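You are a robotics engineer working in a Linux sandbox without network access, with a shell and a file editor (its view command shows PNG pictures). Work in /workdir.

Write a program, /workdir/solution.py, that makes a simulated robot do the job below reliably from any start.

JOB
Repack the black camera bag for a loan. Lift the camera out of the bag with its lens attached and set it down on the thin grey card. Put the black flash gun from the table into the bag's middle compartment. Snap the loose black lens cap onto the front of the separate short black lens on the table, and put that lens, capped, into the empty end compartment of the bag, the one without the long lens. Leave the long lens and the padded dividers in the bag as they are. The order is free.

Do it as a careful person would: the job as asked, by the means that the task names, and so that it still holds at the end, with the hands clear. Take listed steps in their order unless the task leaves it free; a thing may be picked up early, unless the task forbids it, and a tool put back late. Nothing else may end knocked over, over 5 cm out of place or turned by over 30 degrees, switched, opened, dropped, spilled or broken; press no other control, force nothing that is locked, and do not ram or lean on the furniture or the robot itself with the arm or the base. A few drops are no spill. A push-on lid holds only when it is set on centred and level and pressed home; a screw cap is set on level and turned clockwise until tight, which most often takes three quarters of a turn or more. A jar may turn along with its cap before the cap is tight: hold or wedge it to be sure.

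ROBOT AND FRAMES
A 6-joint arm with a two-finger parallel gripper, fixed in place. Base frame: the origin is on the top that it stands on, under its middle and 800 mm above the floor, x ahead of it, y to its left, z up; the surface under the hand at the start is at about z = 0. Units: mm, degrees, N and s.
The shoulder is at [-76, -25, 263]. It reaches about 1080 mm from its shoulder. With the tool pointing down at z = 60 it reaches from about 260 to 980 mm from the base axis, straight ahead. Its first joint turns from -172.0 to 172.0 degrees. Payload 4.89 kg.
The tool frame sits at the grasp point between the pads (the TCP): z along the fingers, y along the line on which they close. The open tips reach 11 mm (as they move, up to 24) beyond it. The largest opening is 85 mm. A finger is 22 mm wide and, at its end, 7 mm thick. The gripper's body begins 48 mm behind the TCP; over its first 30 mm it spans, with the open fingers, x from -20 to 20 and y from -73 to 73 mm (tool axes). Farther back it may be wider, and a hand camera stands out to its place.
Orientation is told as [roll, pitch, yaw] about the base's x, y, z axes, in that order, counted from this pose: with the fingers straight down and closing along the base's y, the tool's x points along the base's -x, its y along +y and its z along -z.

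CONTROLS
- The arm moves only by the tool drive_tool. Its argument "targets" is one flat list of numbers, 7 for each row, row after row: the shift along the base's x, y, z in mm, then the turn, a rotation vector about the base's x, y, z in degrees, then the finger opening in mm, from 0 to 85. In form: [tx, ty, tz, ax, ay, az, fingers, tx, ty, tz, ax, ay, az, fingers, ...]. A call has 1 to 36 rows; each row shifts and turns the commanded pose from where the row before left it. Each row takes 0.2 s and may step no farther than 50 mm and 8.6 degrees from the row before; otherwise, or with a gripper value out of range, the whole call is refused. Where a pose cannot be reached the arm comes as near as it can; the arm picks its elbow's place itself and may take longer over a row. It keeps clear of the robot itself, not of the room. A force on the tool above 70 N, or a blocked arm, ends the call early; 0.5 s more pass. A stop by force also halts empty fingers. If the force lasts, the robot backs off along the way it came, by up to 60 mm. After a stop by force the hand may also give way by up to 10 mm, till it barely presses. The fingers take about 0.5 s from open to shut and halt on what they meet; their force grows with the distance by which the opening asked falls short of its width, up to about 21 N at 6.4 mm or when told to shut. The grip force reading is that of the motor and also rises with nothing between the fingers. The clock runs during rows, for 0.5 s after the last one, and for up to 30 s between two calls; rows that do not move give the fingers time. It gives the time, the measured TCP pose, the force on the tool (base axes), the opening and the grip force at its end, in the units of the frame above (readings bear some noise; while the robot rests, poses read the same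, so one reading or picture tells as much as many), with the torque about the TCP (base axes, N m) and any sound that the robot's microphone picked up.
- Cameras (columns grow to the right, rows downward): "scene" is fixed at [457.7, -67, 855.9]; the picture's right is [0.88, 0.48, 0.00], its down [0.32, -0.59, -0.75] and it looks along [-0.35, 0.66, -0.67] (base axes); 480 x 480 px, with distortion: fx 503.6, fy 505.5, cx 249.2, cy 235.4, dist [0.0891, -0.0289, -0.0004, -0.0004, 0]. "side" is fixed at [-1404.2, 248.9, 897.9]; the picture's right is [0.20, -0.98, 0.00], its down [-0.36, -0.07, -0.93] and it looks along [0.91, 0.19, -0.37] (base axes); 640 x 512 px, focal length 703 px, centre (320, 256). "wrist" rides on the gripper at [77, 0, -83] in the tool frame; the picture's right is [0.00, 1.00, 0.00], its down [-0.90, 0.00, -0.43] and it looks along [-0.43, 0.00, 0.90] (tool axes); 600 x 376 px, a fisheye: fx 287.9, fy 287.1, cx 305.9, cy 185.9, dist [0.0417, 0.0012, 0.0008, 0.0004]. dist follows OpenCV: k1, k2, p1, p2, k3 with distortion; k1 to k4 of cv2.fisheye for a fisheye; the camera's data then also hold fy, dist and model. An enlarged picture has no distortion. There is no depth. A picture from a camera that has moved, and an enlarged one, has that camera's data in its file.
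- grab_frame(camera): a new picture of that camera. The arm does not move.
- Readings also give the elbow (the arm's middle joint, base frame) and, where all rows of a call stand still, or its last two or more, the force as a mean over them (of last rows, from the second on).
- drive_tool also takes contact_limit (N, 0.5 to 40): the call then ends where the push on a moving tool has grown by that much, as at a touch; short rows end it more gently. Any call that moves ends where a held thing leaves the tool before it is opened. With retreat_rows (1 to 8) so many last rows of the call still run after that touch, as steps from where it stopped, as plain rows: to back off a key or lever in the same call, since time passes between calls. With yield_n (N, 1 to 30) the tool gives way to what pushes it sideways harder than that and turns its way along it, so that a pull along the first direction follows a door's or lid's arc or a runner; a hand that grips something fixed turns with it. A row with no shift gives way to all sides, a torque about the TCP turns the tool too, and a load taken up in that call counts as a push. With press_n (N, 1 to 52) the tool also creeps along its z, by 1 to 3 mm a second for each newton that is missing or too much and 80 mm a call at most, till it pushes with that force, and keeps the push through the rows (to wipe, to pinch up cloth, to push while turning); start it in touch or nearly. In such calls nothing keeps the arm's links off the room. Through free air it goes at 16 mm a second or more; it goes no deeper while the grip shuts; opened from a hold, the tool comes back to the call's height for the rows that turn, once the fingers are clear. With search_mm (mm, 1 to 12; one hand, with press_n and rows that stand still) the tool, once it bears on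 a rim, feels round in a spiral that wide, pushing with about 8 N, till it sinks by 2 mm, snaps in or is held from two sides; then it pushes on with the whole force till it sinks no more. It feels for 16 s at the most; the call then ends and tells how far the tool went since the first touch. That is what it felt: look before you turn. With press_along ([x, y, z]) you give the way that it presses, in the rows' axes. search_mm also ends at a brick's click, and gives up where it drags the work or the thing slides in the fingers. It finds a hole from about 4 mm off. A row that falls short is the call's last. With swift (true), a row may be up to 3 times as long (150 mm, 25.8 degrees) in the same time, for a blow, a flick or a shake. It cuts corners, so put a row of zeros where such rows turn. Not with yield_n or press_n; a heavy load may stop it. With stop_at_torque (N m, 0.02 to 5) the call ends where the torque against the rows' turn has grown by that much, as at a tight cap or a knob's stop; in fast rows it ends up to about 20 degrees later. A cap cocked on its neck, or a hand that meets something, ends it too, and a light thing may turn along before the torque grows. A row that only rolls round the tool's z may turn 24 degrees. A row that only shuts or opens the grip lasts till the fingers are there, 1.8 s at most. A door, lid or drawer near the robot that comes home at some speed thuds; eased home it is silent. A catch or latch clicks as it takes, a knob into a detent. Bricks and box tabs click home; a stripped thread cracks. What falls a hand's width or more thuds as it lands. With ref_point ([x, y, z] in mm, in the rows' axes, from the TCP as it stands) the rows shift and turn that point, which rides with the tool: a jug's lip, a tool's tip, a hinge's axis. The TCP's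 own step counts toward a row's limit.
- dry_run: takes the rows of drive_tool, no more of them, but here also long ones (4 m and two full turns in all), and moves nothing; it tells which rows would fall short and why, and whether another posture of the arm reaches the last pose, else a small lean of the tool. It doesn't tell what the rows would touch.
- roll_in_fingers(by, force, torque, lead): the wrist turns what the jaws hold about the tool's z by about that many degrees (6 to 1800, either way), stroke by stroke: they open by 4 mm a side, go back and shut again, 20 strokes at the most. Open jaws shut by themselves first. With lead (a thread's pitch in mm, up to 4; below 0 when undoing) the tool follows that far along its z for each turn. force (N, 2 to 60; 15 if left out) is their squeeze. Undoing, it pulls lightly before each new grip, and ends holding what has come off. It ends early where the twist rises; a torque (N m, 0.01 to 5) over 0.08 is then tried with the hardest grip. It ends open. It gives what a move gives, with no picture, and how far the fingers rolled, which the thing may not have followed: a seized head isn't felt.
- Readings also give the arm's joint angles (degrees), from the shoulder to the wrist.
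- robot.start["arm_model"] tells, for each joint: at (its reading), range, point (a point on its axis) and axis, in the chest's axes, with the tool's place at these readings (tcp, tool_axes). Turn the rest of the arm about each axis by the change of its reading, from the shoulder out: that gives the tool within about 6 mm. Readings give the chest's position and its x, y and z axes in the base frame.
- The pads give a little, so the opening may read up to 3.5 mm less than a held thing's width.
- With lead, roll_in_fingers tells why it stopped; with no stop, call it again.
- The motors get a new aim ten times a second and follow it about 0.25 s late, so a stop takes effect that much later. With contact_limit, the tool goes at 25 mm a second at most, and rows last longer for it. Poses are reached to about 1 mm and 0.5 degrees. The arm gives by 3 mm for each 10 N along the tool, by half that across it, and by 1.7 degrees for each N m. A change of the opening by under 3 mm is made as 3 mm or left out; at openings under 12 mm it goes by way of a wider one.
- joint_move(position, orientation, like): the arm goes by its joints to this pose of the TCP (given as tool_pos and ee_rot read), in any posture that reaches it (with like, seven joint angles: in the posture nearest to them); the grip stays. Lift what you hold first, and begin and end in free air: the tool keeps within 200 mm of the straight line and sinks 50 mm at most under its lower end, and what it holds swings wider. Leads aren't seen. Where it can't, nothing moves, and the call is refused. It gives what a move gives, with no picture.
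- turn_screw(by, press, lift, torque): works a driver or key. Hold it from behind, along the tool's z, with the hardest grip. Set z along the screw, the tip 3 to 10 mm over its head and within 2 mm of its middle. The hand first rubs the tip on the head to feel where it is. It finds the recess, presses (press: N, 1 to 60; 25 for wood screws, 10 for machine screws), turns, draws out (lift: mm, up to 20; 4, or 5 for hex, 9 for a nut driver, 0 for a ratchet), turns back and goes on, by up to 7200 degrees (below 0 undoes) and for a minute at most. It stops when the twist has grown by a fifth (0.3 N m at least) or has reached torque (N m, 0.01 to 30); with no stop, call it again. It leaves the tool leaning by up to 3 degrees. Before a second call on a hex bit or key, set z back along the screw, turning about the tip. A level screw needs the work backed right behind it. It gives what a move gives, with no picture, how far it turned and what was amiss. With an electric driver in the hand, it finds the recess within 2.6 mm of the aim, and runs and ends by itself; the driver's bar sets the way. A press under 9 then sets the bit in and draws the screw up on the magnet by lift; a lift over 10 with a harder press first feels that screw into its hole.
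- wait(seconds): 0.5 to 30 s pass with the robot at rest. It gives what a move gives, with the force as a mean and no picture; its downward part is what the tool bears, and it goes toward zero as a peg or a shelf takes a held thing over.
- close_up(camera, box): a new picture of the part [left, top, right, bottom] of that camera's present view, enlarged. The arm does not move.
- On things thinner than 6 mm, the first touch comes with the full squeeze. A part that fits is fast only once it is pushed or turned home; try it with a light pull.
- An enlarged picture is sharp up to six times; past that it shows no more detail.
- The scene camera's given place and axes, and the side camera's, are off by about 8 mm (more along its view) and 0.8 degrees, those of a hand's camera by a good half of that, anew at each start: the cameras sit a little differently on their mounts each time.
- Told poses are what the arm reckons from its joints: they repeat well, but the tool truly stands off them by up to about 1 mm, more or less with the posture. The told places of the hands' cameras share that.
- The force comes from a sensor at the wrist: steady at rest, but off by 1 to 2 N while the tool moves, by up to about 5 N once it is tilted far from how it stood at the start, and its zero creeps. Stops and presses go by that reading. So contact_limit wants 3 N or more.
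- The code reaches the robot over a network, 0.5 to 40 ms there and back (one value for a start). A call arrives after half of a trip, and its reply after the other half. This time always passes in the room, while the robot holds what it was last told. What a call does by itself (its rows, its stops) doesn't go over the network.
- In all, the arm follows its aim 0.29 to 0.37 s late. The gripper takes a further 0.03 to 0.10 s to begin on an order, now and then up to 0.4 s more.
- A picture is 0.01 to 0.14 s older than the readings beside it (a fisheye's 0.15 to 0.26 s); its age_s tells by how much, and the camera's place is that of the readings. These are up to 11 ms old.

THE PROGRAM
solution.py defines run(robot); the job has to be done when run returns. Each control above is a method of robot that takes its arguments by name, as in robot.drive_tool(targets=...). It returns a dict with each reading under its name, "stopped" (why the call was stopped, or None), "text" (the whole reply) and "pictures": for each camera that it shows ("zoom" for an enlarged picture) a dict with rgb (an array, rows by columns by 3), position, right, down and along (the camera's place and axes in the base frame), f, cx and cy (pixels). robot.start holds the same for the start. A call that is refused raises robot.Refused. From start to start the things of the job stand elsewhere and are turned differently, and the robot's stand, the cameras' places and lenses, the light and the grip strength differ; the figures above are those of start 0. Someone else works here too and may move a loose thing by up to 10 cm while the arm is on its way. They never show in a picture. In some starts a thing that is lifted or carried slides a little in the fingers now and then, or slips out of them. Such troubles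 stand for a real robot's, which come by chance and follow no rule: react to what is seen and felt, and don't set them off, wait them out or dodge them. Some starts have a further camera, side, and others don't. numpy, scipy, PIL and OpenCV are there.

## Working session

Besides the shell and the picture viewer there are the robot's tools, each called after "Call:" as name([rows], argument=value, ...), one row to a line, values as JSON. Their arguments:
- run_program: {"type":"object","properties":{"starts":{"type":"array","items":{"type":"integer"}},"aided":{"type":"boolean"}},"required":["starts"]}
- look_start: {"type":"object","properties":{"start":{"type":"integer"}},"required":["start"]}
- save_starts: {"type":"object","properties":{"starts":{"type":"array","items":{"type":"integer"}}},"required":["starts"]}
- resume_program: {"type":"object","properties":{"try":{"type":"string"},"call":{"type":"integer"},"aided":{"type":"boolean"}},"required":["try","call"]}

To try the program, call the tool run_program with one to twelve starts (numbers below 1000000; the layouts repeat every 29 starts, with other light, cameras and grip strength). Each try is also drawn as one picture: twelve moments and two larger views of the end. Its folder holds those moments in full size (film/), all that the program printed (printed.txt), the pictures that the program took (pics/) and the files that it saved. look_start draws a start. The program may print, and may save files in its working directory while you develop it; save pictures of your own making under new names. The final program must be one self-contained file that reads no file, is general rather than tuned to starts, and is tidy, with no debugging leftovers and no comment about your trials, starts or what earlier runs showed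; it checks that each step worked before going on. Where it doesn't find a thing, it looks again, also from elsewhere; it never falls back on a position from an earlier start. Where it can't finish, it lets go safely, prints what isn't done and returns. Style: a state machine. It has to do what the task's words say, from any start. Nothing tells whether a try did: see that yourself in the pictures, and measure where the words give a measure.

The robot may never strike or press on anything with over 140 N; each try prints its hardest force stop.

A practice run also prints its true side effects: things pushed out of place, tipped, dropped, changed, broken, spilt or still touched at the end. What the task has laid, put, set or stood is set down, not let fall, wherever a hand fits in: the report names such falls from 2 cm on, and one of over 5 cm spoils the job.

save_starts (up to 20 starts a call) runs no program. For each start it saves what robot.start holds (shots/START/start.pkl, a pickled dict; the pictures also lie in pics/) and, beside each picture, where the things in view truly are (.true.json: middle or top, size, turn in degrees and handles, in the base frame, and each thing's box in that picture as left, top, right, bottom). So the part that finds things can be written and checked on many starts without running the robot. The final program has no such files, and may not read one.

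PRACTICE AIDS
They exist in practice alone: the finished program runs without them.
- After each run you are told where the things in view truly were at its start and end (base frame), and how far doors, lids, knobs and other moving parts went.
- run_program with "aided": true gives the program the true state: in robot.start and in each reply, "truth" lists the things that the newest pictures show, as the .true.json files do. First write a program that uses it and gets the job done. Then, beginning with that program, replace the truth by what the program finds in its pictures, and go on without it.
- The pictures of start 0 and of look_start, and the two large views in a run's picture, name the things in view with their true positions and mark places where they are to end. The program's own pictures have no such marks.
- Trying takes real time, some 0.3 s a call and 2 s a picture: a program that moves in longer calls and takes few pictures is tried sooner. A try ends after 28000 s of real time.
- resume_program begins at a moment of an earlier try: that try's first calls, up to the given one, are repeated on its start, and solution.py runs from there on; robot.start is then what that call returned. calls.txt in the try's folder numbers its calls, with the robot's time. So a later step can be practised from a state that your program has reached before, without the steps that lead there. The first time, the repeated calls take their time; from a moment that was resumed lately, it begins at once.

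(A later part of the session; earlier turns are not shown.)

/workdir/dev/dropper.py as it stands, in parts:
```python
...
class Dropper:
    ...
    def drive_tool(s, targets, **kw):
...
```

View /workdir/runs/046_start0/pics/000_scene.png

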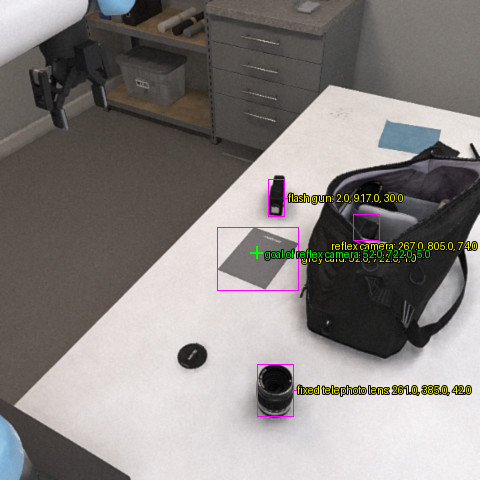

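View /workdir/runs/045_start3016/film.png

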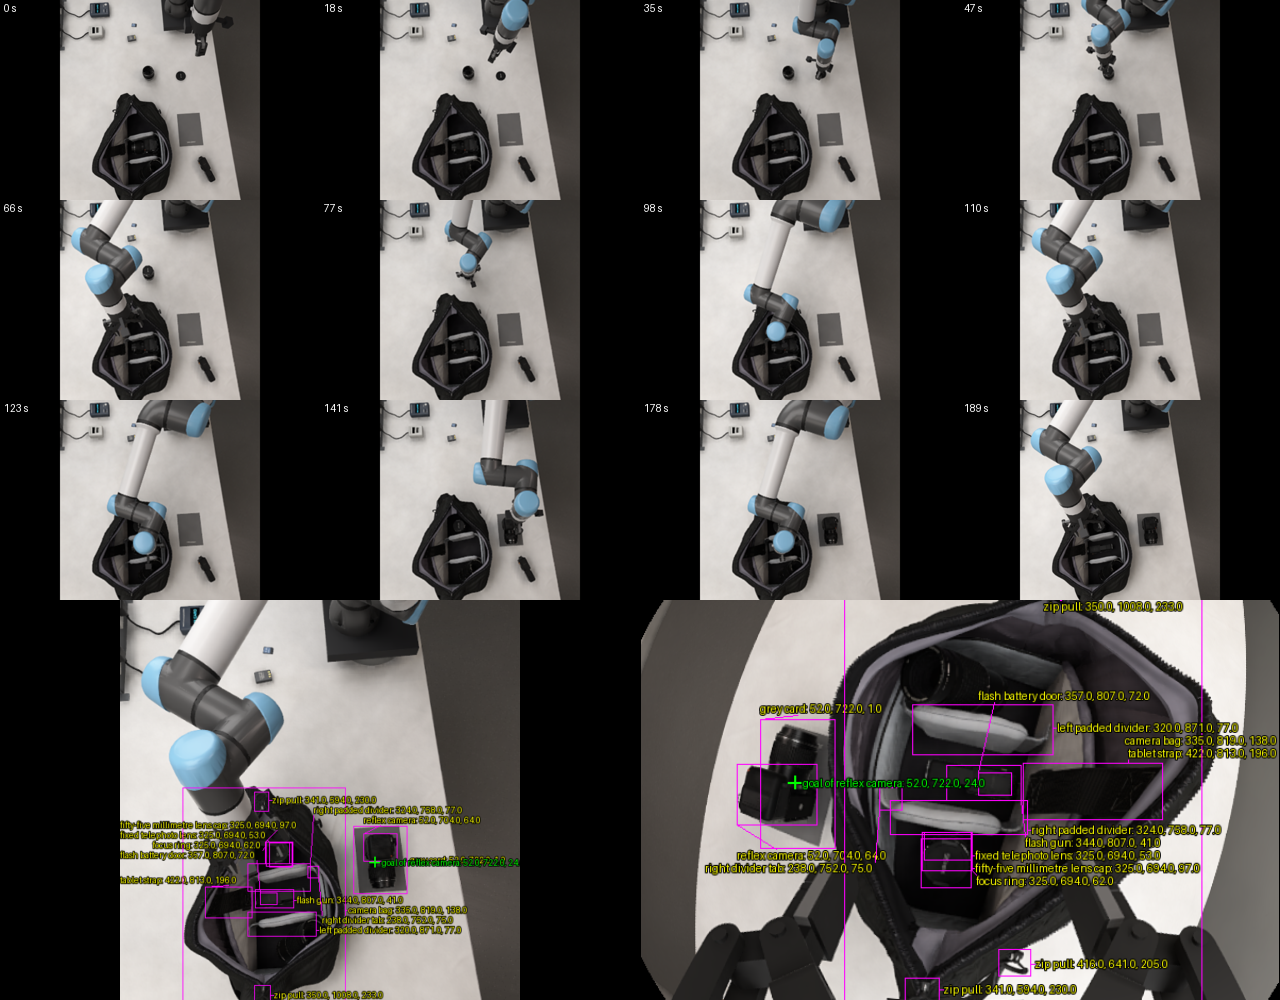

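Call:
run_program(starts=[3018,3019,3020,3021,3022,3023,3024,3025,3026,3027,3028,3029])

```text
start 3018: the program ran to its end; ended at 211 s after 108 calls; force stops 0; side effects: none; picture: runs/047_start3018/film.png
truly, at the start (base frame, mm): reflex camera middle [267.0, 805.0, 74.0], turned -139.0 degrees; grey card middle [6.0, 704.0, 1.0], turned 55.0 degrees; flash gun middle [2.0, 917.0, 30.0], turned -56.0 degrees; fixed telephoto lens middle [227.0, 419.0, 42.0], turned 11.0 degrees; zip pull middle [341.0, 593.0, 231.0], turned -84.0 degrees; zip pull middle [416.0, 641.0, 205.0], turned -70.0 degrees; zip pull middle [212.0, 620.0, 60.0], turned -169.0 degrees; zip pull middle [290.0, 560.0, 49.0], turned -91.0 degrees; focus ring middle [227.0, 419.0, 51.0], turned to 0.0 degrees (shut 0.0, open 150.0); battery door middle [268.0, 764.0, 115.0], turned to 0.0 degrees (shut 0.0, open 110.0); card door middle [244.0, 797.0, 136.0], turned to -0.0 degrees (shut 0.0, open 120.0); tablet strap middle [422.0, 813.0, 196.0], its own corners [[389.0, 824.0, 128.0], [393.0, 779.0, 128.0], [449.0, 801.0, 259.0], [460.0, 842.0, 268.0]], 55% lying open; camera bag middle [335.0, 819.0, 138.0]; fixed telephoto aperture ring middle [227.0, 419.0, 13.0], turned to 0.0 degrees (shut 0.0, open 45.0); right divider tab middle [238.0, 752.0, 76.0], turned to 0.0 degrees (shut -70.0, open 70.0); right padded divider middle [324.0, 758.0, 78.0], turned -90.0 degrees
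truly, at the end (base frame, mm): reflex camera middle [21.0, 695.0, 64.0], turned -25.0 degrees; grey card middle [6.0, 704.0, 1.0], turned 55.0 degrees; flash gun middle [350.0, 808.0, 41.0], turned 105.0 degrees; fixed telephoto lens middle [328.0, 689.0, 53.0], turned 9.0 degrees; tablet strap middle [422.0, 813.0, 196.0], its own corners [[389.0, 824.0, 127.0], [393.0, 779.0, 127.0], [450.0, 801.0, 259.0], [460.0, 842.0, 268.0]], 57% lying open; zip pull middle [341.0, 594.0, 230.0], turned -84.0 degrees; zip pull middle [416.0, 641.0, 205.0], turned -70.0 degrees; camera bag middle [335.0, 819.0, 138.0]; fifty-five millimetre lens cap middle [328.0, 689.0, 98.0], turned -91.0 degrees; right padded divider middle [324.0, 758.0, 77.0], turned -90.0 degrees; zip pull middle [350.0, 1008.0, 233.0], turned 81.0 degrees; flash battery door middle [363.0, 807.0, 72.0], turned to -0.0 degrees (shut 0.0, open 120.0); right divider tab middle [238.0, 752.0, 75.0], turned to -0.0 degrees (shut -70.0, open 70.0); right divider front hook tape middle [226.0, 755.0, 75.0], turned to 0.0 degrees (shut -25.0, open 25.0); focus ring middle [328.0, 689.0, 62.0], turned to 0.0 degrees (shut 0.0, open 150.0); left padded divider middle [320.0, 871.0, 77.0], turned -90.0 degrees
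truly, parts that move: focus ring turns from 0 (shut) to 150 (open) degrees: 0 at the start, 0 to 0 on the way, 0 at the end; battery door turns from 0 (shut) to 110 (open) degrees: 0 at the start, 0 to 0 on the way, 0 at the end; card door turns from 0 (shut) to 120 (open) degrees: -0 at the start, -0 to -0 on the way, -0 at the end; fixed telephoto aperture ring turns from 0 (shut) to 45 (open) degrees: 0 at the start, 0 to 0 on the way, 0 at the end; right divider tab turns from -70 (shut) to 70 (open) degrees: 0 at the start, -1 to 0 on the way, -0 at the end; zoom ring turns from 0 (shut) to 70 (open) degrees: 0 at the start, 0 to 0.1 on the way, 0.1 at the end; camera power switch turns from 0 (shut) to 35 (open) degrees: 0 at the start, 0 to 0 on the way, 0 at the end; mode dial turns from 0 (shut) to 180 (open) degrees: 0 at the start, 0 to 0 on the way, 0 at the end
Setback in STOW_LENS: the short lens slipped out of the fingers
The bag is repacked.

start 3019: the program ran to its end; ended at 194 s after 98 calls; force stops 0; side effects: none; picture: runs/047_start3019/film.png
truly, at the start (base frame, mm): reflex camera middle [793.0, 416.0, 74.0], turned 176.0 degrees; grey card middle [509.0, 540.0, 1.0], turned 81.0 degrees; flash gun middle [685.0, 682.0, 30.0], turned -101.0 degrees; fixed telephoto lens middle [491.0, 129.0, 42.0], turned -78.0 degrees; right bag compartment top [739.0, 275.0, 12.0], turned -135.0 degrees; zip pull middle [696.0, 214.0, 231.0], turned -129.0 degrees; zip pull middle [783.0, 194.0, 205.0], turned -115.0 degrees
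truly, at the end (base frame, mm): reflex camera middle [491.0, 543.0, 64.0], turned 178.0 degrees; grey card middle [509.0, 540.0, 1.0], turned 81.0 degrees; flash gun middle [855.0, 361.0, 41.0], turned 64.0 degrees; fixed telephoto lens middle [752.0, 294.0, 53.0], turned -73.0 degrees; tablet strap middle [908.0, 312.0, 196.0], its own corners [[893.0, 343.0, 127.0], [864.0, 309.0, 127.0], [919.0, 284.0, 259.0], [956.0, 306.0, 268.0]], 57% lying open; zip pull middle [696.0, 214.0, 230.0], turned -129.0 degrees; zip pull middle [783.0, 194.0, 205.0], turned -115.0 degrees; camera bag middle [851.0, 378.0, 138.0]; fifty-five millimetre lens cap middle [752.0, 294.0, 98.0], turned -130.0 degrees; right padded divider middle [801.0, 343.0, 77.0], turned -135.0 degrees; zip pull middle [996.0, 501.0, 233.0], turned 36.0 degrees; flash battery door middle [864.0, 351.0, 72.0], turned to -0.0 degrees (shut 0.0, open 120.0); right divider tab middle [736.0, 399.0, 75.0], turned to -0.0 degrees (shut -70.0, open 70.0); right divider front hook tape middle [729.0, 410.0, 75.0], turned to 0.0 degrees (shut -25.0, open 25.0); focus ring middle [752.0, 294.0, 62.0], turned to 0.2 degrees (shut 0.0, open 150.0); left padded divider middle [877.0, 425.0, 77.0], turned -135.0 degrees
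truly, parts that move: card door turns from 0 (shut) to 120 (open) degrees: -0 at the start, -0 to -0 on the way, -0 at the end; battery door turns from 0 (shut) to 110 (open) degrees: 0 at the start, 0 to 0 on the way, 0 at the end; camera power switch turns from 0 (shut) to 35 (open) degrees: 0 at the start, 0 to 0 on the way, 0 at the end; right divider front hook tape turns from -25 (shut) to 25 (open) degrees: -0 at the start, -0 to 0.1 on the way, 0 at the end; right divider tab turns from -70 (shut) to 70 (open) degrees: 0 at the start, -0.4 to 0 on the way, -0 at the end; mode dial turns from 0 (shut) to 180 (open) degrees: 0 at the start, 0 to 0 on the way, 0 at the end; focus ring turns from 0 (shut) to 150 (open) degrees: 0 at the start, 0 to 0.2 on the way, 0.2 at the end; fixed telephoto aperture ring turns from 0 (shut) to 45 (open) degrees: 0 at the start, 0 to 0 on the way, 0 at the end
The bag is repacked.

start 3020: the program ran to its end; ended at 195 s after 94 calls; force stops 0; side effects: none; picture: runs/047_start3020/film.png
truly, at the start (base frame, mm): reflex camera middle [267.0, 805.0, 74.0], turned -139.0 degrees; grey card middle [23.0, 704.0, 1.0], turned 112.0 degrees; flash gun middle [2.0, 917.0, 30.0], turned -56.0 degrees; fixed telephoto lens middle [191.0, 417.0, 42.0], turned -74.0 degrees; right bag compartment top [328.0, 667.0, 12.0], turned -90.0 degrees
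truly, at the end (base frame, mm): reflex camera middle [-6.0, 694.0, 64.0], turned -149.0 degrees; grey card middle [23.0, 704.0, 1.0], turned 112.0 degrees; flash gun middle [352.0, 810.0, 71.0], turned 169.0 degrees; fixed telephoto lens middle [326.0, 692.0, 53.0], turned -71.0 degrees; right bag compartment top [328.0, 667.0, 11.0], turned -90.0 degrees; tablet strap middle [422.0, 813.0, 196.0], its own corners [[389.0, 824.0, 127.0], [393.0, 779.0, 127.0], [450.0, 801.0, 259.0], [460.0, 842.0, 268.0]], 57% lying open; zip pull middle [341.0, 593.0, 230.0], turned -84.0 degrees; zip pull middle [416.0, 641.0, 205.0], turned -70.0 degrees; camera bag middle [335.0, 819.0, 138.0]; flash battery door middle [349.0, 813.0, 105.0], turned to -0.0 degrees (shut 0.0, open 120.0); fifty-five millimetre lens cap middle [326.0, 692.0, 98.0], turned -86.0 degrees; flash test button middle [365.0, 833.0, 93.0], slid to -0.0 (shut 0.0, open 2.0); right padded divider middle [324.0, 758.0, 77.0], turned -90.0 degrees; flash lock wheel middle [389.0, 812.0, 90.0], turned to -0.0 degrees (shut 0.0, open 120.0); zip pull middle [350.0, 1008.0, 233.0], turned 81.0 degrees; right divider tab middle [238.0, 752.0, 75.0], turned to -0.0 degrees (shut -70.0, open 70.0)
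truly, parts that move: card door turns from 0 (shut) to 120 (open) degrees: -0 at the start, -0 to -0 on the way, -0 at the end; battery door turns from 0 (shut) to 110 (open) degrees: 0 at the start, 0 to 0 on the way, 0 at the end; right divider tab turns from -70 (shut) to 70 (open) degrees: 0 at the start, -0.3 to 0 on the way, -0 at the end; mode dial turns from 0 (shut) to 180 (open) degrees: 0 at the start, 0 to 0 on the way, 0 at the end; zoom ring turns from 0 (shut) to 70 (open) degrees: 0 at the start, 0 to 0.2 on the way, 0 at the end; focus ring turns from 0 (shut) to 150 (open) degrees: 0 at the start, 0 to 0 on the way, 0 at the end; fixed telephoto aperture ring turns from 0 (shut) to 45 (open) degrees: 0 at the start, 0 to 0 on the way, 0 at the end; battery door latch slides from 0 (shut) to 4 (open) mm: 0 at the start, 0 to 0 on the way, 0 at the end
The bag is repacked.

start 3021: the program ran to its end; ended at 185 s after 96 calls; force stops 0; side effects: none; picture: runs/047_start3021/film.png
truly, at the start (base frame, mm): reflex camera middle [793.0, 416.0, 74.0], turned 176.0 degrees; grey card middle [524.0, 541.0, 1.0], turned 34.0 degrees; flash gun middle [685.0, 682.0, 30.0], turned -101.0 degrees; fixed telephoto lens middle [457.0, 182.0, 42.0], turned -30.0 degrees; right bag compartment top [739.0, 275.0, 12.0], turned -135.0 degrees
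truly, at the end (base frame, mm): reflex camera middle [510.0, 552.0, 64.0], turned 147.0 degrees; grey card middle [524.0, 541.0, 1.0], turned 34.0 degrees; flash gun middle [848.0, 357.0, 41.0], turned 68.0 degrees; fixed telephoto lens middle [753.0, 293.0, 53.0], turned -27.0 degrees; right bag compartment top [739.0, 275.0, 11.0], turned -135.0 degrees; tablet strap middle [908.0, 312.0, 196.0], its own corners [[893.0, 343.0, 127.0], [864.0, 309.0, 127.0], [919.0, 284.0, 259.0], [956.0, 306.0, 268.0]], 55% lying open; zip pull middle [696.0, 214.0, 230.0], turned -129.0 degrees; zip pull middle [783.0, 194.0, 205.0], turned -115.0 degrees; camera bag middle [851.0, 378.0, 138.0]; fifty-five millimetre lens cap middle [753.0, 293.0, 98.0], turned -132.0 degrees; right padded divider middle [801.0, 343.0, 77.0], turned -135.0 degrees; zip pull middle [996.0, 501.0, 233.0], turned 36.0 degrees; flash battery door middle [858.0, 348.0, 72.0], turned to -0.0 degrees (shut 0.0, open 120.0); right divider tab middle [736.0, 399.0, 75.0], turned to -0.0 degrees (shut -70.0, open 70.0); right divider front hook tape middle [729.0, 410.0, 75.0], turned to 0.0 degrees (shut -25.0, open 25.0); focus ring middle [753.0, 293.0, 62.0], turned to 0.1 degrees (shut 0.0, open 150.0)
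truly, parts that move: card door turns from 0 (shut) to 120 (open) degrees: -0 at the start, -0 to -0 on the way, -0 at the end; battery door turns from 0 (shut) to 110 (open) degrees: 0 at the start, 0 to 0 on the way, 0 at the end; mode dial turns from 0 (shut) to 180 (open) degrees: 0 at the start, 0 to 0 on the way, 0 at the end; right divider tab turns from -70 (shut) to 70 (open) degrees: 0 at the start, -0.4 to 0 on the way, -0 at the end; zoom ring turns from 0 (shut) to 70 (open) degrees: 0 at the start, 0 to 0.2 on the way, 0.2 at the end; focus ring turns from 0 (shut) to 150 (open) degrees: 0 at the start, 0 to 0.1 on the way, 0.1 at the end; fixed telephoto aperture ring turns from 0 (shut) to 45 (open) degrees: 0 at the start, 0 to 0 on the way, 0 at the end; flash lock wheel turns from 0 (shut) to 120 (open) degrees: 0 at the start, 0 to 0 on the way, 0 at the end
The bag is repacked.

start 3022: the program ran to its end; ended at 320 s after 163 calls; force stops 0; side effects: none; picture: runs/047_start3022/film.png
truly, at the start (base frame, mm): reflex camera middle [267.0, 805.0, 74.0], turned -139.0 degrees; grey card middle [49.0, 536.0, 1.0], turned -57.0 degrees; flash gun middle [2.0, 917.0, 30.0], turned -56.0 degrees; fixed telephoto lens middle [218.0, 387.0, 42.0], turned 3.0 degrees; zip pull middle [341.0, 593.0, 231.0], turned -84.0 degrees; zip pull middle [416.0, 641.0, 205.0], turned -70.0 degrees; focus ring middle [218.0, 387.0, 51.0], turned to 0.0 degrees (shut 0.0, open 150.0); zip pull middle [290.0, 560.0, 49.0], turned -91.0 degrees; zip pull middle [212.0, 620.0, 60.0], turned -169.0 degrees
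truly, at the end (base frame, mm): reflex camera middle [32.0, 529.0, 64.0], turned -139.0 degrees; grey card middle [49.0, 536.0, 1.0], turned -57.0 degrees; flash gun middle [350.0, 806.0, 41.0], turned 110.0 degrees; fixed telephoto lens middle [325.0, 690.0, 53.0], turned 23.0 degrees; tablet strap middle [422.0, 813.0, 196.0], its own corners [[389.0, 824.0, 127.0], [393.0, 779.0, 127.0], [450.0, 801.0, 259.0], [460.0, 842.0, 268.0]], 57% lying open; zip pull middle [341.0, 594.0, 230.0], turned -84.0 degrees; zip pull middle [416.0, 641.0, 205.0], turned -70.0 degrees; camera bag middle [335.0, 819.0, 138.0]; fifty-five millimetre lens cap middle [325.0, 690.0, 98.0], turned -74.0 degrees; right padded divider middle [324.0, 758.0, 77.0], turned -90.0 degrees; zip pull middle [350.0, 1008.0, 233.0], turned 81.0 degrees; flash battery door middle [363.0, 806.0, 72.0], turned to -0.0 degrees (shut 0.0, open 120.0); right divider tab middle [238.0, 752.0, 75.0], turned to 0.1 degrees (shut -70.0, open 70.0); right divider front hook tape middle [226.0, 755.0, 75.0], turned to -0.1 degrees (shut -25.0, open 25.0); focus ring middle [325.0, 690.0, 62.0], turned to 1.3 degrees (shut 0.0, open 150.0); left padded divider middle [320.0, 871.0, 77.0], turned -90.0 degrees
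truly, parts that move: focus ring turns from 0 (shut) to 150 (open) degrees: 0 at the start, 0 to 1.3 on the way, 1.3 at the end; card door turns from 0 (shut) to 120 (open) degrees: -0 at the start, -0 to -0 on the way, -0 at the end; battery door turns from 0 (shut) to 110 (open) degrees: 0 at the start, 0 to 0 on the way, 0 at the end; right divider tab turns from -70 (shut) to 70 (open) degrees: 0 at the start, -1.2 to 0.4 on the way, 0.1 at the end; zoom ring turns from 0 (shut) to 70 (open) degrees: 0 at the start, 0 to 5.2 on the way, 5.1 at the end; mode dial turns from 0 (shut) to 180 (open) degrees: 0 at the start, 0 to 0 on the way, 0 at the end; fixed telephoto aperture ring turns from 0 (shut) to 45 (open) degrees: 0 at the start, 0 to 0 on the way, 0 at the end; flash lock wheel turns from 0 (shut) to 120 (open) degrees: 0 at the start, 0 to 0 on the way, 0 at the end
Setback in STOW_LENS: the short lens slipped out of the fingers
Setback in STOW_LENS: the short lens slipped out of the fingers
Setback in STAND_LENS: the short lens was not as it had been seen
The bag is repacked.

start 3023: the program ran to its end; ended at 188 s after 94 calls; force stops 0; side effects: none; picture: runs/047_start3023/film.png
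truly, at the start (base frame, mm): reflex camera middle [758.0, 380.0, 74.0], turned 176.0 degrees; grey card middle [356.0, 414.0, 1.0], turned 161.0 degrees; flash gun middle [649.0, 647.0, 30.0], turned -101.0 degrees; fixed telephoto lens middle [445.0, 86.0, 42.0], turned 24.0 degrees
truly, at the end (base frame, mm): reflex camera middle [350.0, 398.0, 64.0], turned -101.0 degrees; grey card middle [356.0, 414.0, 1.0], turned 161.0 degrees; flash gun middle [817.0, 322.0, 65.0], turned 139.0 degrees; fixed telephoto lens middle [719.0, 258.0, 52.0], turned 32.0 degrees; tablet strap middle [873.0, 276.0, 195.0], its own corners [[858.0, 308.0, 127.0], [829.0, 273.0, 127.0], [884.0, 249.0, 259.0], [921.0, 270.0, 268.0]], 57% lying open; zip pull middle [661.0, 179.0, 230.0], turned -129.0 degrees; zip pull middle [747.0, 159.0, 204.0], turned -115.0 degrees; camera bag middle [816.0, 342.0, 137.0]; fifty-five millimetre lens cap middle [719.0, 258.0, 97.0], turned -128.0 degrees; flash battery door middle [817.0, 322.0, 99.0], turned to -0.0 degrees (shut 0.0, open 120.0); right padded divider middle [765.0, 307.0, 77.0], turned -135.0 degrees; flash test button middle [843.0, 328.0, 88.0], slid to -0.0 (shut 0.0, open 2.0); flash lock wheel middle [846.0, 297.0, 81.0], turned to 0.0 degrees (shut 0.0, open 120.0); zip pull middle [960.0, 465.0, 233.0], turned 36.0 degrees; right divider tab middle [700.0, 364.0, 75.0], turned to 0.0 degrees (shut -70.0, open 70.0); right divider front hook tape middle [694.0, 374.0, 75.0], turned to -0.0 degrees (shut -25.0, open 25.0)
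truly, parts that move: card door turns from 0 (shut) to 120 (open) degrees: -0 at the start, -0 to -0 on the way, -0 at the end; battery door turns from 0 (shut) to 110 (open) degrees: 0 at the start, 0 to 0 on the way, 0 at the end; right divider front hook tape turns from -25 (shut) to 25 (open) degrees: -0 at the start, -0.3 to 1.4 on the way, -0 at the end; right divider tab turns from -70 (shut) to 70 (open) degrees: 0 at the start, -1.7 to 0.3 on the way, 0 at the end; zoom ring turns from 0 (shut) to 70 (open) degrees: 0 at the start, 0 to 0.2 on the way, 0.2 at the end; mode dial turns from 0 (shut) to 180 (open) degrees: 0 at the start, 0 to 0 on the way, 0 at the end; focus ring turns from 0 (shut) to 150 (open) degrees: 0 at the start, 0 to 0 on the way, 0 at the end; fixed telephoto aperture ring turns from 0 (shut) to 45 (open) degrees: 0 at the start, 0 to 0 on the way, 0 at the end
The bag is repacked.

start 3024: the program ran to its end; ended at 190 s after 95 calls; force stops 0; side effects: none; picture: runs/047_start3024/film.png
truly, at the start (base frame, mm): reflex camera middle [267.0, 805.0, 74.0], turned -139.0 degrees; grey card middle [50.0, 613.0, 1.0], turned 70.0 degrees; flash gun middle [2.0, 917.0, 30.0], turned -56.0 degrees; fixed telephoto lens middle [212.0, 371.0, 42.0], turned -70.0 degrees; zip pull middle [341.0, 593.0, 231.0], turned -84.0 degrees; zip pull middle [416.0, 641.0, 205.0], turned -70.0 degrees; zip pull middle [290.0, 560.0, 49.0], turned -91.0 degrees
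truly, at the end (base frame, mm): reflex camera middle [66.0, 608.0, 64.0], turned -9.0 degrees; grey card middle [50.0, 613.0, 1.0], turned 70.0 degrees; flash gun middle [350.0, 802.0, 41.0], turned 110.0 degrees; fixed telephoto lens middle [325.0, 691.0, 53.0], turned -65.0 degrees; tablet strap middle [422.0, 813.0, 196.0], its own corners [[389.0, 824.0, 127.0], [393.0, 779.0, 127.0], [450.0, 801.0, 259.0], [460.0, 842.0, 268.0]], 57% lying open; zip pull middle [341.0, 594.0, 230.0], turned -84.0 degrees; zip pull middle [416.0, 641.0, 205.0], turned -70.0 degrees; camera bag middle [335.0, 819.0, 138.0]; fifty-five millimetre lens cap middle [325.0, 691.0, 98.0], turned -85.0 degrees; right padded divider middle [324.0, 758.0, 77.0], turned -90.0 degrees; zip pull middle [350.0, 1008.0, 233.0], turned 81.0 degrees; flash battery door middle [363.0, 802.0, 72.0], turned to -0.0 degrees (shut 0.0, open 120.0); right divider tab middle [238.0, 752.0, 75.0], turned to -0.1 degrees (shut -70.0, open 70.0); right divider front hook tape middle [226.0, 755.0, 75.0], turned to 0.1 degrees (shut -25.0, open 25.0); focus ring middle [325.0, 691.0, 62.0], turned to 0.0 degrees (shut 0.0, open 150.0); left padded divider middle [320.0, 871.0, 77.0], turned -90.0 degrees
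truly, parts that move: card door turns from 0 (shut) to 120 (open) degrees: -0 at the start, -0 to -0 on the way, -0 at the end; battery door turns from 0 (shut) to 110 (open) degrees: 0 at the start, 0 to 0 on the way, 0 at the end; right divider tab turns from -70 (shut) to 70 (open) degrees: 0 at the start, -0.7 to 0 on the way, -0.1 at the end; zoom ring turns from 0 (shut) to 70 (open) degrees: 0 at the start, 0 to 0.1 on the way, 0.1 at the end; mode dial turns from 0 (shut) to 180 (open) degrees: 0 at the start, 0 to 0 on the way, 0 at the end; focus ring turns from 0 (shut) to 150 (open) degrees: 0 at the start, 0 to 0 on the way, 0 at the end; fixed telephoto aperture ring turns from 0 (shut) to 45 (open) degrees: 0 at the start, 0 to 0 on the way, 0 at the end; flash lock wheel turns from 0 (shut) to 120 (open) degrees: 0 at the start, 0 to 0 on the way, 0 at the end
The bag is repacked.

start 3025: the program ran to its end; ended at 189 s after 98 calls; force stops 0; side effects: none; picture: runs/047_start3025/film.png
truly, at the start (base frame, mm): reflex camera middle [267.0, 805.0, 74.0], turned -139.0 degrees; grey card middle [28.0, 533.0, 1.0], turned 93.0 degrees; flash gun middle [2.0, 917.0, 30.0], turned -56.0 degrees; fixed telephoto lens middle [255.0, 361.0, 42.0], turned -108.0 degrees; zip pull middle [341.0, 593.0, 231.0], turned -84.0 degrees; zip pull middle [416.0, 641.0, 205.0], turned -70.0 degrees; focus ring middle [255.0, 361.0, 51.0], turned to 0.0 degrees (shut 0.0, open 150.0); zip pull middle [290.0, 560.0, 49.0], turned -91.0 degrees; fixed telephoto aperture ring middle [255.0, 361.0, 13.0], turned to 0.0 degrees (shut 0.0, open 45.0); zip pull middle [212.0, 620.0, 60.0], turned -169.0 degrees
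truly, at the end (base frame, mm): reflex camera middle [11.0, 533.0, 64.0], turned -169.0 degrees; grey card middle [28.0, 533.0, 1.0], turned 93.0 degrees; flash gun middle [350.0, 810.0, 41.0], turned 112.0 degrees; fixed telephoto lens middle [327.0, 691.0, 53.0], turned -104.0 degrees; tablet strap middle [422.0, 813.0, 196.0], its own corners [[389.0, 824.0, 127.0], [393.0, 779.0, 127.0], [450.0, 801.0, 259.0], [460.0, 842.0, 268.0]], 57% lying open; zip pull middle [341.0, 593.0, 230.0], turned -84.0 degrees; zip pull middle [416.0, 641.0, 205.0], turned -70.0 degrees; camera bag middle [335.0, 819.0, 138.0]; fifty-five millimetre lens cap middle [327.0, 691.0, 98.0], turned -86.0 degrees; right padded divider middle [324.0, 758.0, 77.0], turned -90.0 degrees; zip pull middle [350.0, 1008.0, 233.0], turned 81.0 degrees; flash battery door middle [363.0, 810.0, 72.0], turned to -0.0 degrees (shut 0.0, open 120.0); right divider tab middle [238.0, 752.0, 75.0], turned to 0.2 degrees (shut -70.0, open 70.0); focus ring middle [327.0, 691.0, 62.0], turned to 0.0 degrees (shut 0.0, open 150.0); right divider front hook tape middle [226.0, 755.0, 75.0], turned to -0.2 degrees (shut -25.0, open 25.0); left padded divider middle [320.0, 871.0, 77.0], turned -90.0 degrees
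truly, parts that move: focus ring turns from 0 (shut) to 150 (open) degrees: 0 at the start, 0 to 0 on the way, 0 at the end; fixed telephoto aperture ring turns from 0 (shut) to 45 (open) degrees: 0 at the start, 0 to 0 on the way, 0 at the end; card door turns from 0 (shut) to 120 (open) degrees: -0 at the start, -0 to -0 on the way, -0 at the end; battery door turns from 0 (shut) to 110 (open) degrees: 0 at the start, 0 to 0 on the way, 0 at the end; right divider tab turns from -70 (shut) to 70 (open) degrees: 0 at the start, -2.1 to 0.2 on the way, 0.2 at the end; mode dial turns from 0 (shut) to 180 (open) degrees: 0 at the start, 0 to 0 on the way, 0 at the end; zoom ring turns from 0 (shut) to 70 (open) degrees: 0 at the start, 0 to 0.2 on the way, 0.2 at the end; battery door latch slides from 0 (shut) to 4 (open) mm: 0 at the start, 0 to 0 on the way, 0 at the end
The bag is repacked.

start 3026: the program ran to its end; ended at 193 s after 96 calls; force stops 0; side effects: none; picture: runs/047_start3026/film.png
truly, at the start (base frame, mm): reflex camera middle [793.0, 416.0, 74.0], turned 176.0 degrees; grey card middle [310.0, 414.0, 1.0], turned -102.0 degrees; flash gun middle [685.0, 682.0, 30.0], turned -101.0 degrees; fixed telephoto lens middle [426.0, 169.0, 42.0], turned -152.0 degrees; zip pull middle [696.0, 214.0, 231.0], turned -129.0 degrees
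truly, at the end (base frame, mm): reflex camera middle [292.0, 418.0, 64.0], turned 175.0 degrees; grey card middle [310.0, 414.0, 1.0], turned -102.0 degrees; flash gun middle [850.0, 355.0, 41.0], turned 64.0 degrees; fixed telephoto lens middle [754.0, 295.0, 53.0], turned -148.0 degrees; tablet strap middle [908.0, 312.0, 196.0], its own corners [[894.0, 343.0, 127.0], [864.0, 309.0, 127.0], [919.0, 284.0, 259.0], [956.0, 305.0, 268.0]], 55% lying open; zip pull middle [696.0, 214.0, 230.0], turned -129.0 degrees; zip pull middle [783.0, 194.0, 205.0], turned -115.0 degrees; camera bag middle [851.0, 377.0, 138.0]; fifty-five millimetre lens cap middle [754.0, 295.0, 97.0], turned -132.0 degrees; right padded divider middle [801.0, 343.0, 77.0], turned -135.0 degrees; zip pull middle [996.0, 500.0, 233.0], turned 36.0 degrees; flash battery door middle [859.0, 346.0, 72.0], turned to -0.0 degrees (shut 0.0, open 120.0); right divider tab middle [736.0, 399.0, 75.0], turned to -0.0 degrees (shut -70.0, open 70.0); focus ring middle [754.0, 295.0, 62.0], turned to 0.3 degrees (shut 0.0, open 150.0); right divider front hook tape middle [729.0, 409.0, 75.0], turned to 0.0 degrees (shut -25.0, open 25.0); left padded divider middle [877.0, 425.0, 77.0], turned -135.0 degrees
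truly, parts that move: card door turns from 0 (shut) to 120 (open) degrees: -0 at the start, -0 to -0 on the way, -0 at the end; battery door turns from 0 (shut) to 110 (open) degrees: 0 at the start, 0 to 0 on the way, 0 at the end; right divider tab turns from -70 (shut) to 70 (open) degrees: 0 at the start, -0.2 to 0 on the way, -0 at the end; zoom ring turns from 0 (shut) to 70 (open) degrees: 0 at the start, 0 to 0.2 on the way, 0.2 at the end; mode dial turns from 0 (shut) to 180 (open) degrees: 0 at the start, 0 to 0 on the way, 0 at the end; focus ring turns from 0 (shut) to 150 (open) degrees: 0 at the start, 0 to 0.3 on the way, 0.3 at the end; fixed telephoto aperture ring turns from 0 (shut) to 45 (open) degrees: 0 at the start, 0 to 0 on the way, 0 at the end; flash lock wheel turns from 0 (shut) to 120 (open) degrees: 0 at the start, 0 to 0 on the way, 0 at the end
The bag is repacked.

start 3027: the program ran to its end; ended at 186 s after 96 calls; force stops 0; side effects: none; picture: runs/047_start3027/film.png
truly, at the start (base frame, mm): reflex camera middle [793.0, 416.0, 74.0], turned 176.0 degrees; grey card middle [546.0, 553.0, 1.0], turned -48.0 degrees; flash gun middle [685.0, 682.0, 30.0], turned -101.0 degrees; fixed telephoto lens middle [483.0, 158.0, 42.0], turned 54.0 degrees; zip pull middle [696.0, 214.0, 231.0], turned -129.0 degrees
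truly, at the end (base frame, mm): reflex camera middle [533.0, 541.0, 64.0], turned -127.0 degrees; grey card middle [546.0, 553.0, 1.0], turned -48.0 degrees; flash gun middle [853.0, 359.0, 42.0], turned 59.0 degrees; fixed telephoto lens middle [753.0, 293.0, 54.0], turned 56.0 degrees; tablet strap middle [908.0, 312.0, 196.0], its own corners [[893.0, 343.0, 128.0], [864.0, 309.0, 128.0], [919.0, 284.0, 259.0], [956.0, 306.0, 268.0]], 57% lying open; zip pull middle [696.0, 214.0, 231.0], turned -129.0 degrees; zip pull middle [783.0, 194.0, 205.0], turned -115.0 degrees; camera bag middle [851.0, 378.0, 138.0]; fifty-five millimetre lens cap middle [753.0, 293.0, 98.0], turned -132.0 degrees; right padded divider middle [801.0, 343.0, 77.0], turned -135.0 degrees; zip pull middle [996.0, 501.0, 234.0], turned 36.0 degrees; flash battery door middle [862.0, 350.0, 73.0], turned to -0.0 degrees (shut 0.0, open 120.0); right divider tab middle [736.0, 399.0, 75.0], turned to -0.0 degrees (shut -70.0, open 70.0); right divider front hook tape middle [729.0, 410.0, 75.0], turned to 0.0 degrees (shut -25.0, open 25.0); focus ring middle [753.0, 293.0, 63.0], turned to 0.0 degrees (shut 0.0, open 150.0); left padded divider middle [877.0, 425.0, 77.0], turned -135.0 degrees
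truly, parts that move: card door turns from 0 (shut) to 120 (open) degrees: -0 at the start, -0 to -0 on the way, -0 at the end; battery door turns from 0 (shut) to 110 (open) degrees: 0 at the start, 0 to 0 on the way, 0 at the end; mode dial turns from 0 (shut) to 180 (open) degrees: 0 at the start, 0 to 0 on the way, 0 at the end; right divider tab turns from -70 (shut) to 70 (open) degrees: 0 at the start, -0.9 to 0 on the way, -0 at the end; zoom ring turns from 0 (shut) to 70 (open) degrees: 0 at the start, 0 to 0.1 on the way, 0.1 at the end; focus ring turns from 0 (shut) to 150 (open) degrees: 0 at the start, 0 to 0.1 on the way, 0 at the end; fixed telephoto aperture ring turns from 0 (shut) to 45 (open) degrees: 0 at the start, 0 to 0 on the way, 0 at the end; battery door latch slides from 0 (shut) to 4 (open) mm: 0 at the start, 0 to 0 on the way, 0 at the end
The bag is repacked.

start 3028: the program ran to its end; ended at 186 s after 94 calls; force stops 0; side effects: none; picture: runs/047_start3028/film.png
truly, at the start (base frame, mm): reflex camera middle [267.0, 805.0, 74.0], turned -139.0 degrees; grey card middle [73.0, 566.0, 1.0], turned 2.0 degrees; flash gun middle [2.0, 917.0, 30.0], turned -56.0 degrees; fixed telephoto lens middle [221.0, 396.0, 42.0], turned -84.0 degrees; zip pull middle [341.0, 594.0, 231.0], turned -84.0 degrees; focus ring middle [221.0, 396.0, 51.0], turned to 0.0 degrees (shut 0.0, open 150.0); zip pull middle [416.0, 641.0, 205.0], turned -70.0 degrees; fixed telephoto aperture ring middle [221.0, 396.0, 13.0], turned to 0.0 degrees (shut 0.0, open 45.0); zip pull middle [290.0, 560.0, 49.0], turned -91.0 degrees; zip pull middle [212.0, 620.0, 60.0], turned -169.0 degrees; fifty-five millimetre lens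 cap middle [70.0, 400.0, 2.0], turned -90.0 degrees
truly, at the end (base frame, mm): reflex camera middle [74.0, 549.0, 64.0], turned -81.0 degrees; grey card middle [73.0, 566.0, 1.0], turned 2.0 degrees; flash gun middle [350.0, 807.0, 65.0], turned -177.0 degrees; fixed telephoto lens middle [326.0, 690.0, 52.0], turned -81.0 degrees; tablet strap middle [422.0, 813.0, 195.0], its own corners [[389.0, 824.0, 127.0], [393.0, 779.0, 127.0], [449.0, 801.0, 259.0], [460.0, 842.0, 268.0]], 55% lying open; zip pull middle [341.0, 594.0, 230.0], turned -84.0 degrees; zip pull middle [416.0, 641.0, 205.0], turned -70.0 degrees; camera bag middle [335.0, 819.0, 137.0]; flash battery door middle [350.0, 806.0, 99.0], turned to -0.0 degrees (shut 0.0, open 120.0); fifty-five millimetre lens cap middle [326.0, 690.0, 97.0], turned -86.0 degrees; right padded divider middle [324.0, 758.0, 77.0], turned -90.0 degrees; flash test button middle [364.0, 829.0, 88.0], slid to -0.0 (shut 0.0, open 2.0); flash lock wheel middle [388.0, 809.0, 82.0], turned to -0.0 degrees (shut 0.0, open 120.0); zip pull middle [350.0, 1008.0, 233.0], turned 81.0 degrees; right divider tab middle [238.0, 752.0, 75.0], turned to 0.1 degrees (shut -70.0, open 70.0); focus ring middle [326.0, 690.0, 61.0], turned to 0.0 degrees (shut 0.0, open 150.0)
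truly, parts that move: focus ring turns from 0 (shut) to 150 (open) degrees: 0 at the start, 0 to 0 on the way, 0 at the end; fixed telephoto aperture ring turns from 0 (shut) to 45 (open) degrees: 0 at the start, 0 to 0 on the way, 0 at the end; card door turns from 0 (shut) to 120 (open) degrees: -0 at the start, -0 to -0 on the way, -0 at the end; battery door turns from 0 (shut) to 110 (open) degrees: 0 at the start, 0 to 0 on the way, 0 at the end; right divider tab turns from -70 (shut) to 70 (open) degrees: 0 at the start, -2.2 to 0.1 on the way, 0.1 at the end; zoom ring turns from 0 (shut) to 70 (open) degrees: 0 at the start, 0 to 5.6 on the way, 5.6 at the end; mode dial turns from 0 (shut) to 180 (open) degrees: 0 at the start, 0 to 0 on the way, 0 at the end; battery door latch slides from 0 (shut) to 4 (open) mm: 0 at the start, 0 to 0 on the way, 0 at the end
The bag is repacked.

start 3029: the program ran to its end; ended at 206 s after 106 calls; force stops 0; side effects: none; picture: runs/047_start3029/film.png
truly, at the start (base frame, mm): reflex camera middle [267.0, 855.0, 74.0], turned -139.0 degrees; grey card middle [7.0, 612.0, 1.0], turned 63.0 degrees; flash gun middle [2.0, 967.0, 30.0], turned -56.0 degrees; fixed telephoto lens middle [257.0, 475.0, 42.0], turned 83.0 degrees
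truly, at the end (base frame, mm): reflex camera middle [22.0, 601.0, 64.0], turned -19.0 degrees; grey card middle [7.0, 612.0, 1.0], turned 63.0 degrees; flash gun middle [349.0, 858.0, 42.0], turned 108.0 degrees; fixed telephoto lens middle [326.0, 742.0, 54.0], turned 68.0 degrees; tablet strap middle [422.0, 863.0, 196.0], its own corners [[389.0, 874.0, 127.0], [393.0, 829.0, 127.0], [449.0, 851.0, 259.0], [460.0, 892.0, 268.0]], 54% lying open; zip pull middle [341.0, 644.0, 230.0], turned -84.0 degrees; zip pull middle [416.0, 691.0, 205.0], turned -70.0 degrees; camera bag middle [335.0, 869.0, 138.0]; fifty-five millimetre lens cap middle [326.0, 742.0, 98.0], turned -105.0 degrees; right padded divider middle [324.0, 808.0, 77.0], turned -90.0 degrees; zip pull middle [350.0, 1058.0, 233.0], turned 81.0 degrees; flash battery door middle [362.0, 858.0, 73.0], turned to -0.0 degrees (shut 0.0, open 120.0); right divider tab middle [238.0, 802.0, 75.0], turned to 0.1 degrees (shut -70.0, open 70.0); focus ring middle [326.0, 742.0, 63.0], turned to 0.4 degrees (shut 0.0, open 150.0); right divider front hook tape middle [226.0, 805.0, 75.0], turned to -0.1 degrees (shut -25.0, open 25.0); left padded divider middle [320.0, 921.0, 77.0], turned -90.0 degrees
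truly, parts that move: card door turns from 0 (shut) to 120 (open) degrees: -0 at the start, -0 to -0 on the way, -0 at the end; battery door turns from 0 (shut) to 110 (open) degrees: 0 at the start, 0 to 0 on the way, 0 at the end; right divider tab turns from -70 (shut) to 70 (open) degrees: 0 at the start, -2.6 to 0.1 on the way, 0.1 at the end; zoom ring turns from 0 (shut) to 70 (open) degrees: 0 at the start, 0 to 0.1 on the way, 0 at the end; mode dial turns from 0 (shut) to 180 (open) degrees: 0 at the start, 0 to 0 on the way, 0 at the end; focus ring turns from 0 (shut) to 150 (open) degrees: 0 at the start, 0 to 0.4 on the way, 0.4 at the end; fixed telephoto aperture ring turns from 0 (shut) to 45 (open) degrees: 0 at the start, 0 to 0 on the way, 0 at the end; battery door latch slides from 0 (shut) to 4 (open) mm: 0 at the start, 0 to 0 on the way, 0 at the end
Setback in STOW_FLASH: the flash gun slipped out of the fingers
The bag is repacked.
```

```bash
cd /workdir && ls runs/047_start3020/pics | tail -6; python3 - <<'E'
import glob,cv2,numpy as np
ims=[]
for s in (3020,3028,3023):
    f=sorted(glob.glob(f'runs/047_start{s}/pics/*.png'))[-1]; im=cv2.imread(f); im=np.uint8(255*(im/255)**0.55); ims.append(cv2.resize(im,(400,400)))
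cv2.imwrite('pics/lean.png',np.hstack(ims))
E
```

```text
102_wrist.json
102_wrist.png
117_wrist.json
117_wrist.png
118_zoom.json
118_zoom.png
```

View /workdir/pics/lean.png

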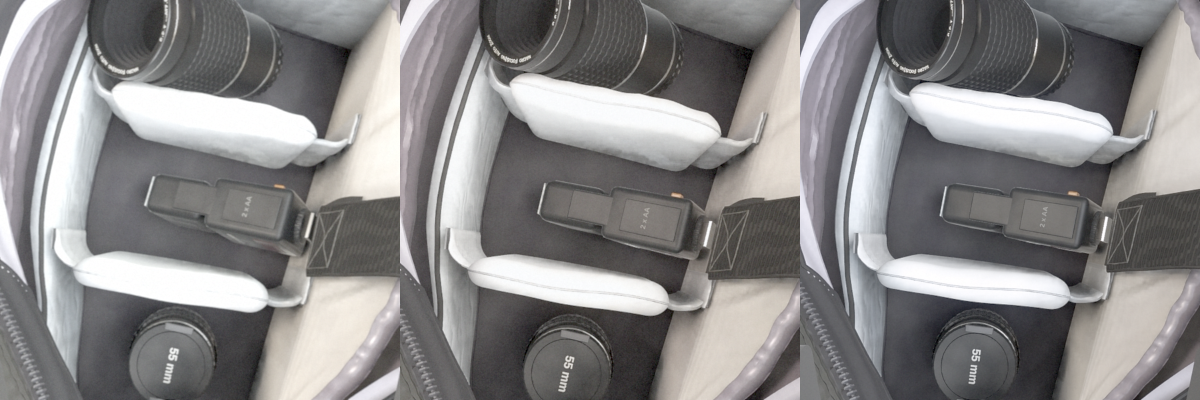

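```bash
cd /workdir && tail -12 runs/047_start3020/calls.txt | cut -c1-120; cat > solution.py <<'E'
import numpy as np
def run(robot):
    r=robot.start; print(r['tool_pos'], r['ee_rot'], r['opening'], r['contact_force'])
    r=robot.drive_tool(targets=[0,0,2,0,0,0,0]*2); print(r['tool_pos'], r['contact_force'])
    for i in range(5):
        r=robot.drive_tool(targets=[-2.5,0,0,0,0,0,0]*4+[0,0,0,0,0,0,0]*2, contact_limit=4); print(r['tool_pos'], r['contact_force'], r['torque'], bool(r['stopped']))
        if r['stopped']: break
    robot.grab_frame(camera='scene')
E
```

```text
83 164.3 s drive_tool
84 166.0 s drive_tool
85 170.9 s drive_tool
86 178.8 s drive_tool
87 179.7 s drive_tool
88 183.8 s drive_tool
89 184.9 s drive_tool
90 188.4 s drive_tool
91 190.2 s drive_tool
92 193.7 s drive_tool
93 193.7 s grab_frame
94 195.3 s close_up
```

Call:
resume_program(try="047_start3020", call=88)

```text
start 3020: the program ran to its end; ended at 194 s after 7 calls; force stops 0; side effects: flash is still touched; picture: runs/048_start3020/film.png
truly, at the start (base frame, mm): reflex camera middle [267.0, 805.0, 74.0], turned -139.0 degrees; grey card middle [23.0, 704.0, 1.0], turned 112.0 degrees; flash gun middle [2.0, 917.0, 30.0], turned -56.0 degrees; fixed telephoto lens middle [191.0, 417.0, 42.0], turned -74.0 degrees; right bag compartment top [328.0, 667.0, 12.0], turned -90.0 degrees
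truly, at the end (base frame, mm): reflex camera middle [-6.0, 694.0, 64.0], turned -149.0 degrees; grey card middle [23.0, 704.0, 1.0], turned 112.0 degrees; flash gun middle [292.0, 806.0, 90.0], turned -176.0 degrees; fixed telephoto lens middle [326.0, 692.0, 54.0], turned -71.0 degrees; right bag compartment top [328.0, 667.0, 12.0], turned -90.0 degrees; flash battery door middle [279.0, 804.0, 121.0], turned to -0.0 degrees (shut 0.0, open 120.0); flash lock wheel middle [321.0, 808.0, 119.0], turned to -0.0 degrees (shut 0.0, open 120.0); camera bag middle [335.0, 819.0, 138.0]; flash head middle [254.0, 803.0, 53.0], turned to 0.0 degrees (shut 0.0, open 90.0); right divider tab middle [238.0, 752.0, 76.0], turned to -0.0 degrees (shut -70.0, open 70.0); right padded divider middle [324.0, 758.0, 78.0], turned -90.0 degrees; left padded divider middle [320.0, 871.0, 78.0], turned -90.0 degrees; right divider front hook tape middle [226.0, 755.0, 76.0], turned to 0.0 degrees (shut -25.0, open 25.0); padded bag liner middle [320.0, 786.0, 101.0], turned -90.0 degrees; left divider tab middle [233.0, 868.0, 76.0], turned to -2.9 degrees (shut -70.0, open 70.0); left divider front hook tape middle [219.0, 872.0, 76.0], turned to 2.4 degrees (shut -25.0, open 25.0)
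truly, parts that move: card door turns from 0 (shut) to 120 (open) degrees: -0 at the start, -0 to -0 on the way, -0 at the end; battery door turns from 0 (shut) to 110 (open) degrees: 0 at the start, 0 to 0 on the way, 0 at the end; right divider tab turns from -70 (shut) to 70 (open) degrees: 0 at the start, -0.3 to 0 on the way, -0 at the end; mode dial turns from 0 (shut) to 180 (open) degrees: 0 at the start, 0 to 0 on the way, 0 at the end; zoom ring turns from 0 (shut) to 70 (open) degrees: 0 at the start, 0 to 0.2 on the way, 0 at the end; focus ring turns from 0 (shut) to 150 (open) degrees: 0 at the start, 0 to 0 on the way, 0 at the end; fixed telephoto aperture ring turns from 0 (shut) to 45 (open) degrees: 0 at the start, 0 to 0 on the way, 0 at the end; flash battery door turns from 0 (shut) to 120 (open) degrees: -0 at the start, -0 to -0 on the way, -0 at the end
[319.4, 805.3, 119.7] [-0.2, -10.0, 4.6] 38.0 [-0.9, -0.1, -0.7]
[319.2, 805.2, 123.3] [-0.7, 0.3, -2.5]
[308.7, 804.9, 123.7] [-0.4, 0.0, -2.9] [0.03, -0.03, 0.01] False
[298.9, 805.4, 123.9] [-0.5, -0.3, -2.1] [0.06, -0.02, 0.03] False
[289.1, 805.4, 123.1] [-0.2, 0.3, -2.3] [-0.01, 0.0, -0.02] False
[279.2, 805.6, 123.4] [-0.9, 0.2, -2.6] [-0.01, -0.08, 0.01] False
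[275.1, 805.0, 124.4] [0.7, -0.1, -1.8] [0.0, -0.13, 0.04] True
```

```bash
cd /workdir && cat > solution.py <<'E'
import numpy as np
def run(robot):
    r=robot.drive_tool(targets=[0,0,3,0,0,0,0]*2)
    r=robot.drive_tool(targets=[-2.5,0,0,0,0,0,0]*10+[0,0,0,0,0,0,0]*2, contact_limit=4)
    r=robot.drive_tool(targets=[0,0,-2.5,0,0,0,0]*8, contact_limit=4); print(r['tool_pos'], bool(r['stopped']))
    r=robot.drive_tool(targets=[0,0,0,0,0,0,44]*2); print([l for l in r['text'].split('\n') if 'heard' in l])
    r=robot.drive_tool(targets=[-2.6,0,15,0,0,0,44]*3+[4,-2,20,0,0,0,44]*5+[2,-4,20,0,0,0,44]*4); print([l for l in r['text'].split('\n') if 'heard' in l], r['stopped'])
    robot.grab_frame(camera='wrist')
E
```

```text
(no output)
```

Call:
resume_program(try="047_start3020", call=88)

```text
start 3020: the program ran to its end; ended at 194 s after 6 calls; force stops 0; side effects: none; picture: runs/049_start3020/film.png
truly, at the start (base frame, mm): reflex camera middle [267.0, 805.0, 74.0], turned -139.0 degrees; grey card middle [23.0, 704.0, 1.0], turned 112.0 degrees; flash gun middle [2.0, 917.0, 30.0], turned -56.0 degrees; fixed telephoto lens middle [191.0, 417.0, 42.0], turned -74.0 degrees; right bag compartment top [328.0, 667.0, 12.0], turned -90.0 degrees
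truly, at the end (base frame, mm): reflex camera middle [-6.0, 694.0, 64.0], turned -149.0 degrees; grey card middle [23.0, 704.0, 1.0], turned 112.0 degrees; flash gun middle [350.0, 809.0, 41.0], turned 104.0 degrees; fixed telephoto lens middle [326.0, 692.0, 53.0], turned -71.0 degrees; tablet strap middle [422.0, 813.0, 196.0], its own corners [[389.0, 824.0, 127.0], [393.0, 779.0, 127.0], [450.0, 801.0, 259.0], [460.0, 842.0, 268.0]], 57% lying open; camera bag middle [335.0, 819.0, 138.0]; zip pull middle [341.0, 594.0, 230.0], turned -84.0 degrees; zip pull middle [416.0, 641.0, 205.0], turned -70.0 degrees; zip pull middle [350.0, 1008.0, 233.0], turned 81.0 degrees; fifty-five millimetre lens cap middle [326.0, 692.0, 98.0], turned -86.0 degrees; right padded divider middle [324.0, 758.0, 77.0], turned -90.0 degrees; flash battery door middle [363.0, 809.0, 72.0], turned to -0.0 degrees (shut 0.0, open 120.0); left padded divider middle [320.0, 871.0, 77.0], turned -90.0 degrees; zoom sleeve middle [272.0, 914.0, 102.0], slid to -0.3 (shut 0.0, open -30.0); right divider tab middle [238.0, 752.0, 75.0], turned to -0.0 degrees (shut -70.0, open 70.0); long zoom lens middle [282.0, 919.0, 86.0], turned -79.0 degrees
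truly, parts that move: flash battery door turns from 0 (shut) to 120 (open) degrees: -0 at the start, -0 to -0 on the way, -0 at the end; flash head turns from 0 (shut) to 90 (open) degrees: -0 at the start, -0 to -0 on the way, 0 at the end; right divider tab turns from -70 (shut) to 70 (open) degrees: -0 at the start, -0 to -0 on the way, -0 at the end; right divider front hook tape turns from -25 (shut) to 25 (open) degrees: 0 at the start, 0 to 0 on the way, 0 at the end; left divider tab turns from -70 (shut) to 70 (open) degrees: -2.7 at the start, -2.7 to -1.7 on the way, -2 at the end; zoom sleeve slides from 0 (shut) to -30 (open) mm: -0.3 at the start, -0.3 to -0.3 on the way, -0.3 at the end; left divider front hook tape turns from -25 (shut) to 25 (open) degrees: 1.4 at the start, 1.4 to 2.1 on the way, 1.7 at the end
[294.1, 805.1, 119.7] True
[]
[] None
```

```bash
cd /workdir && cp dev/good_045.py solution.py
```

```text
(no output)
```

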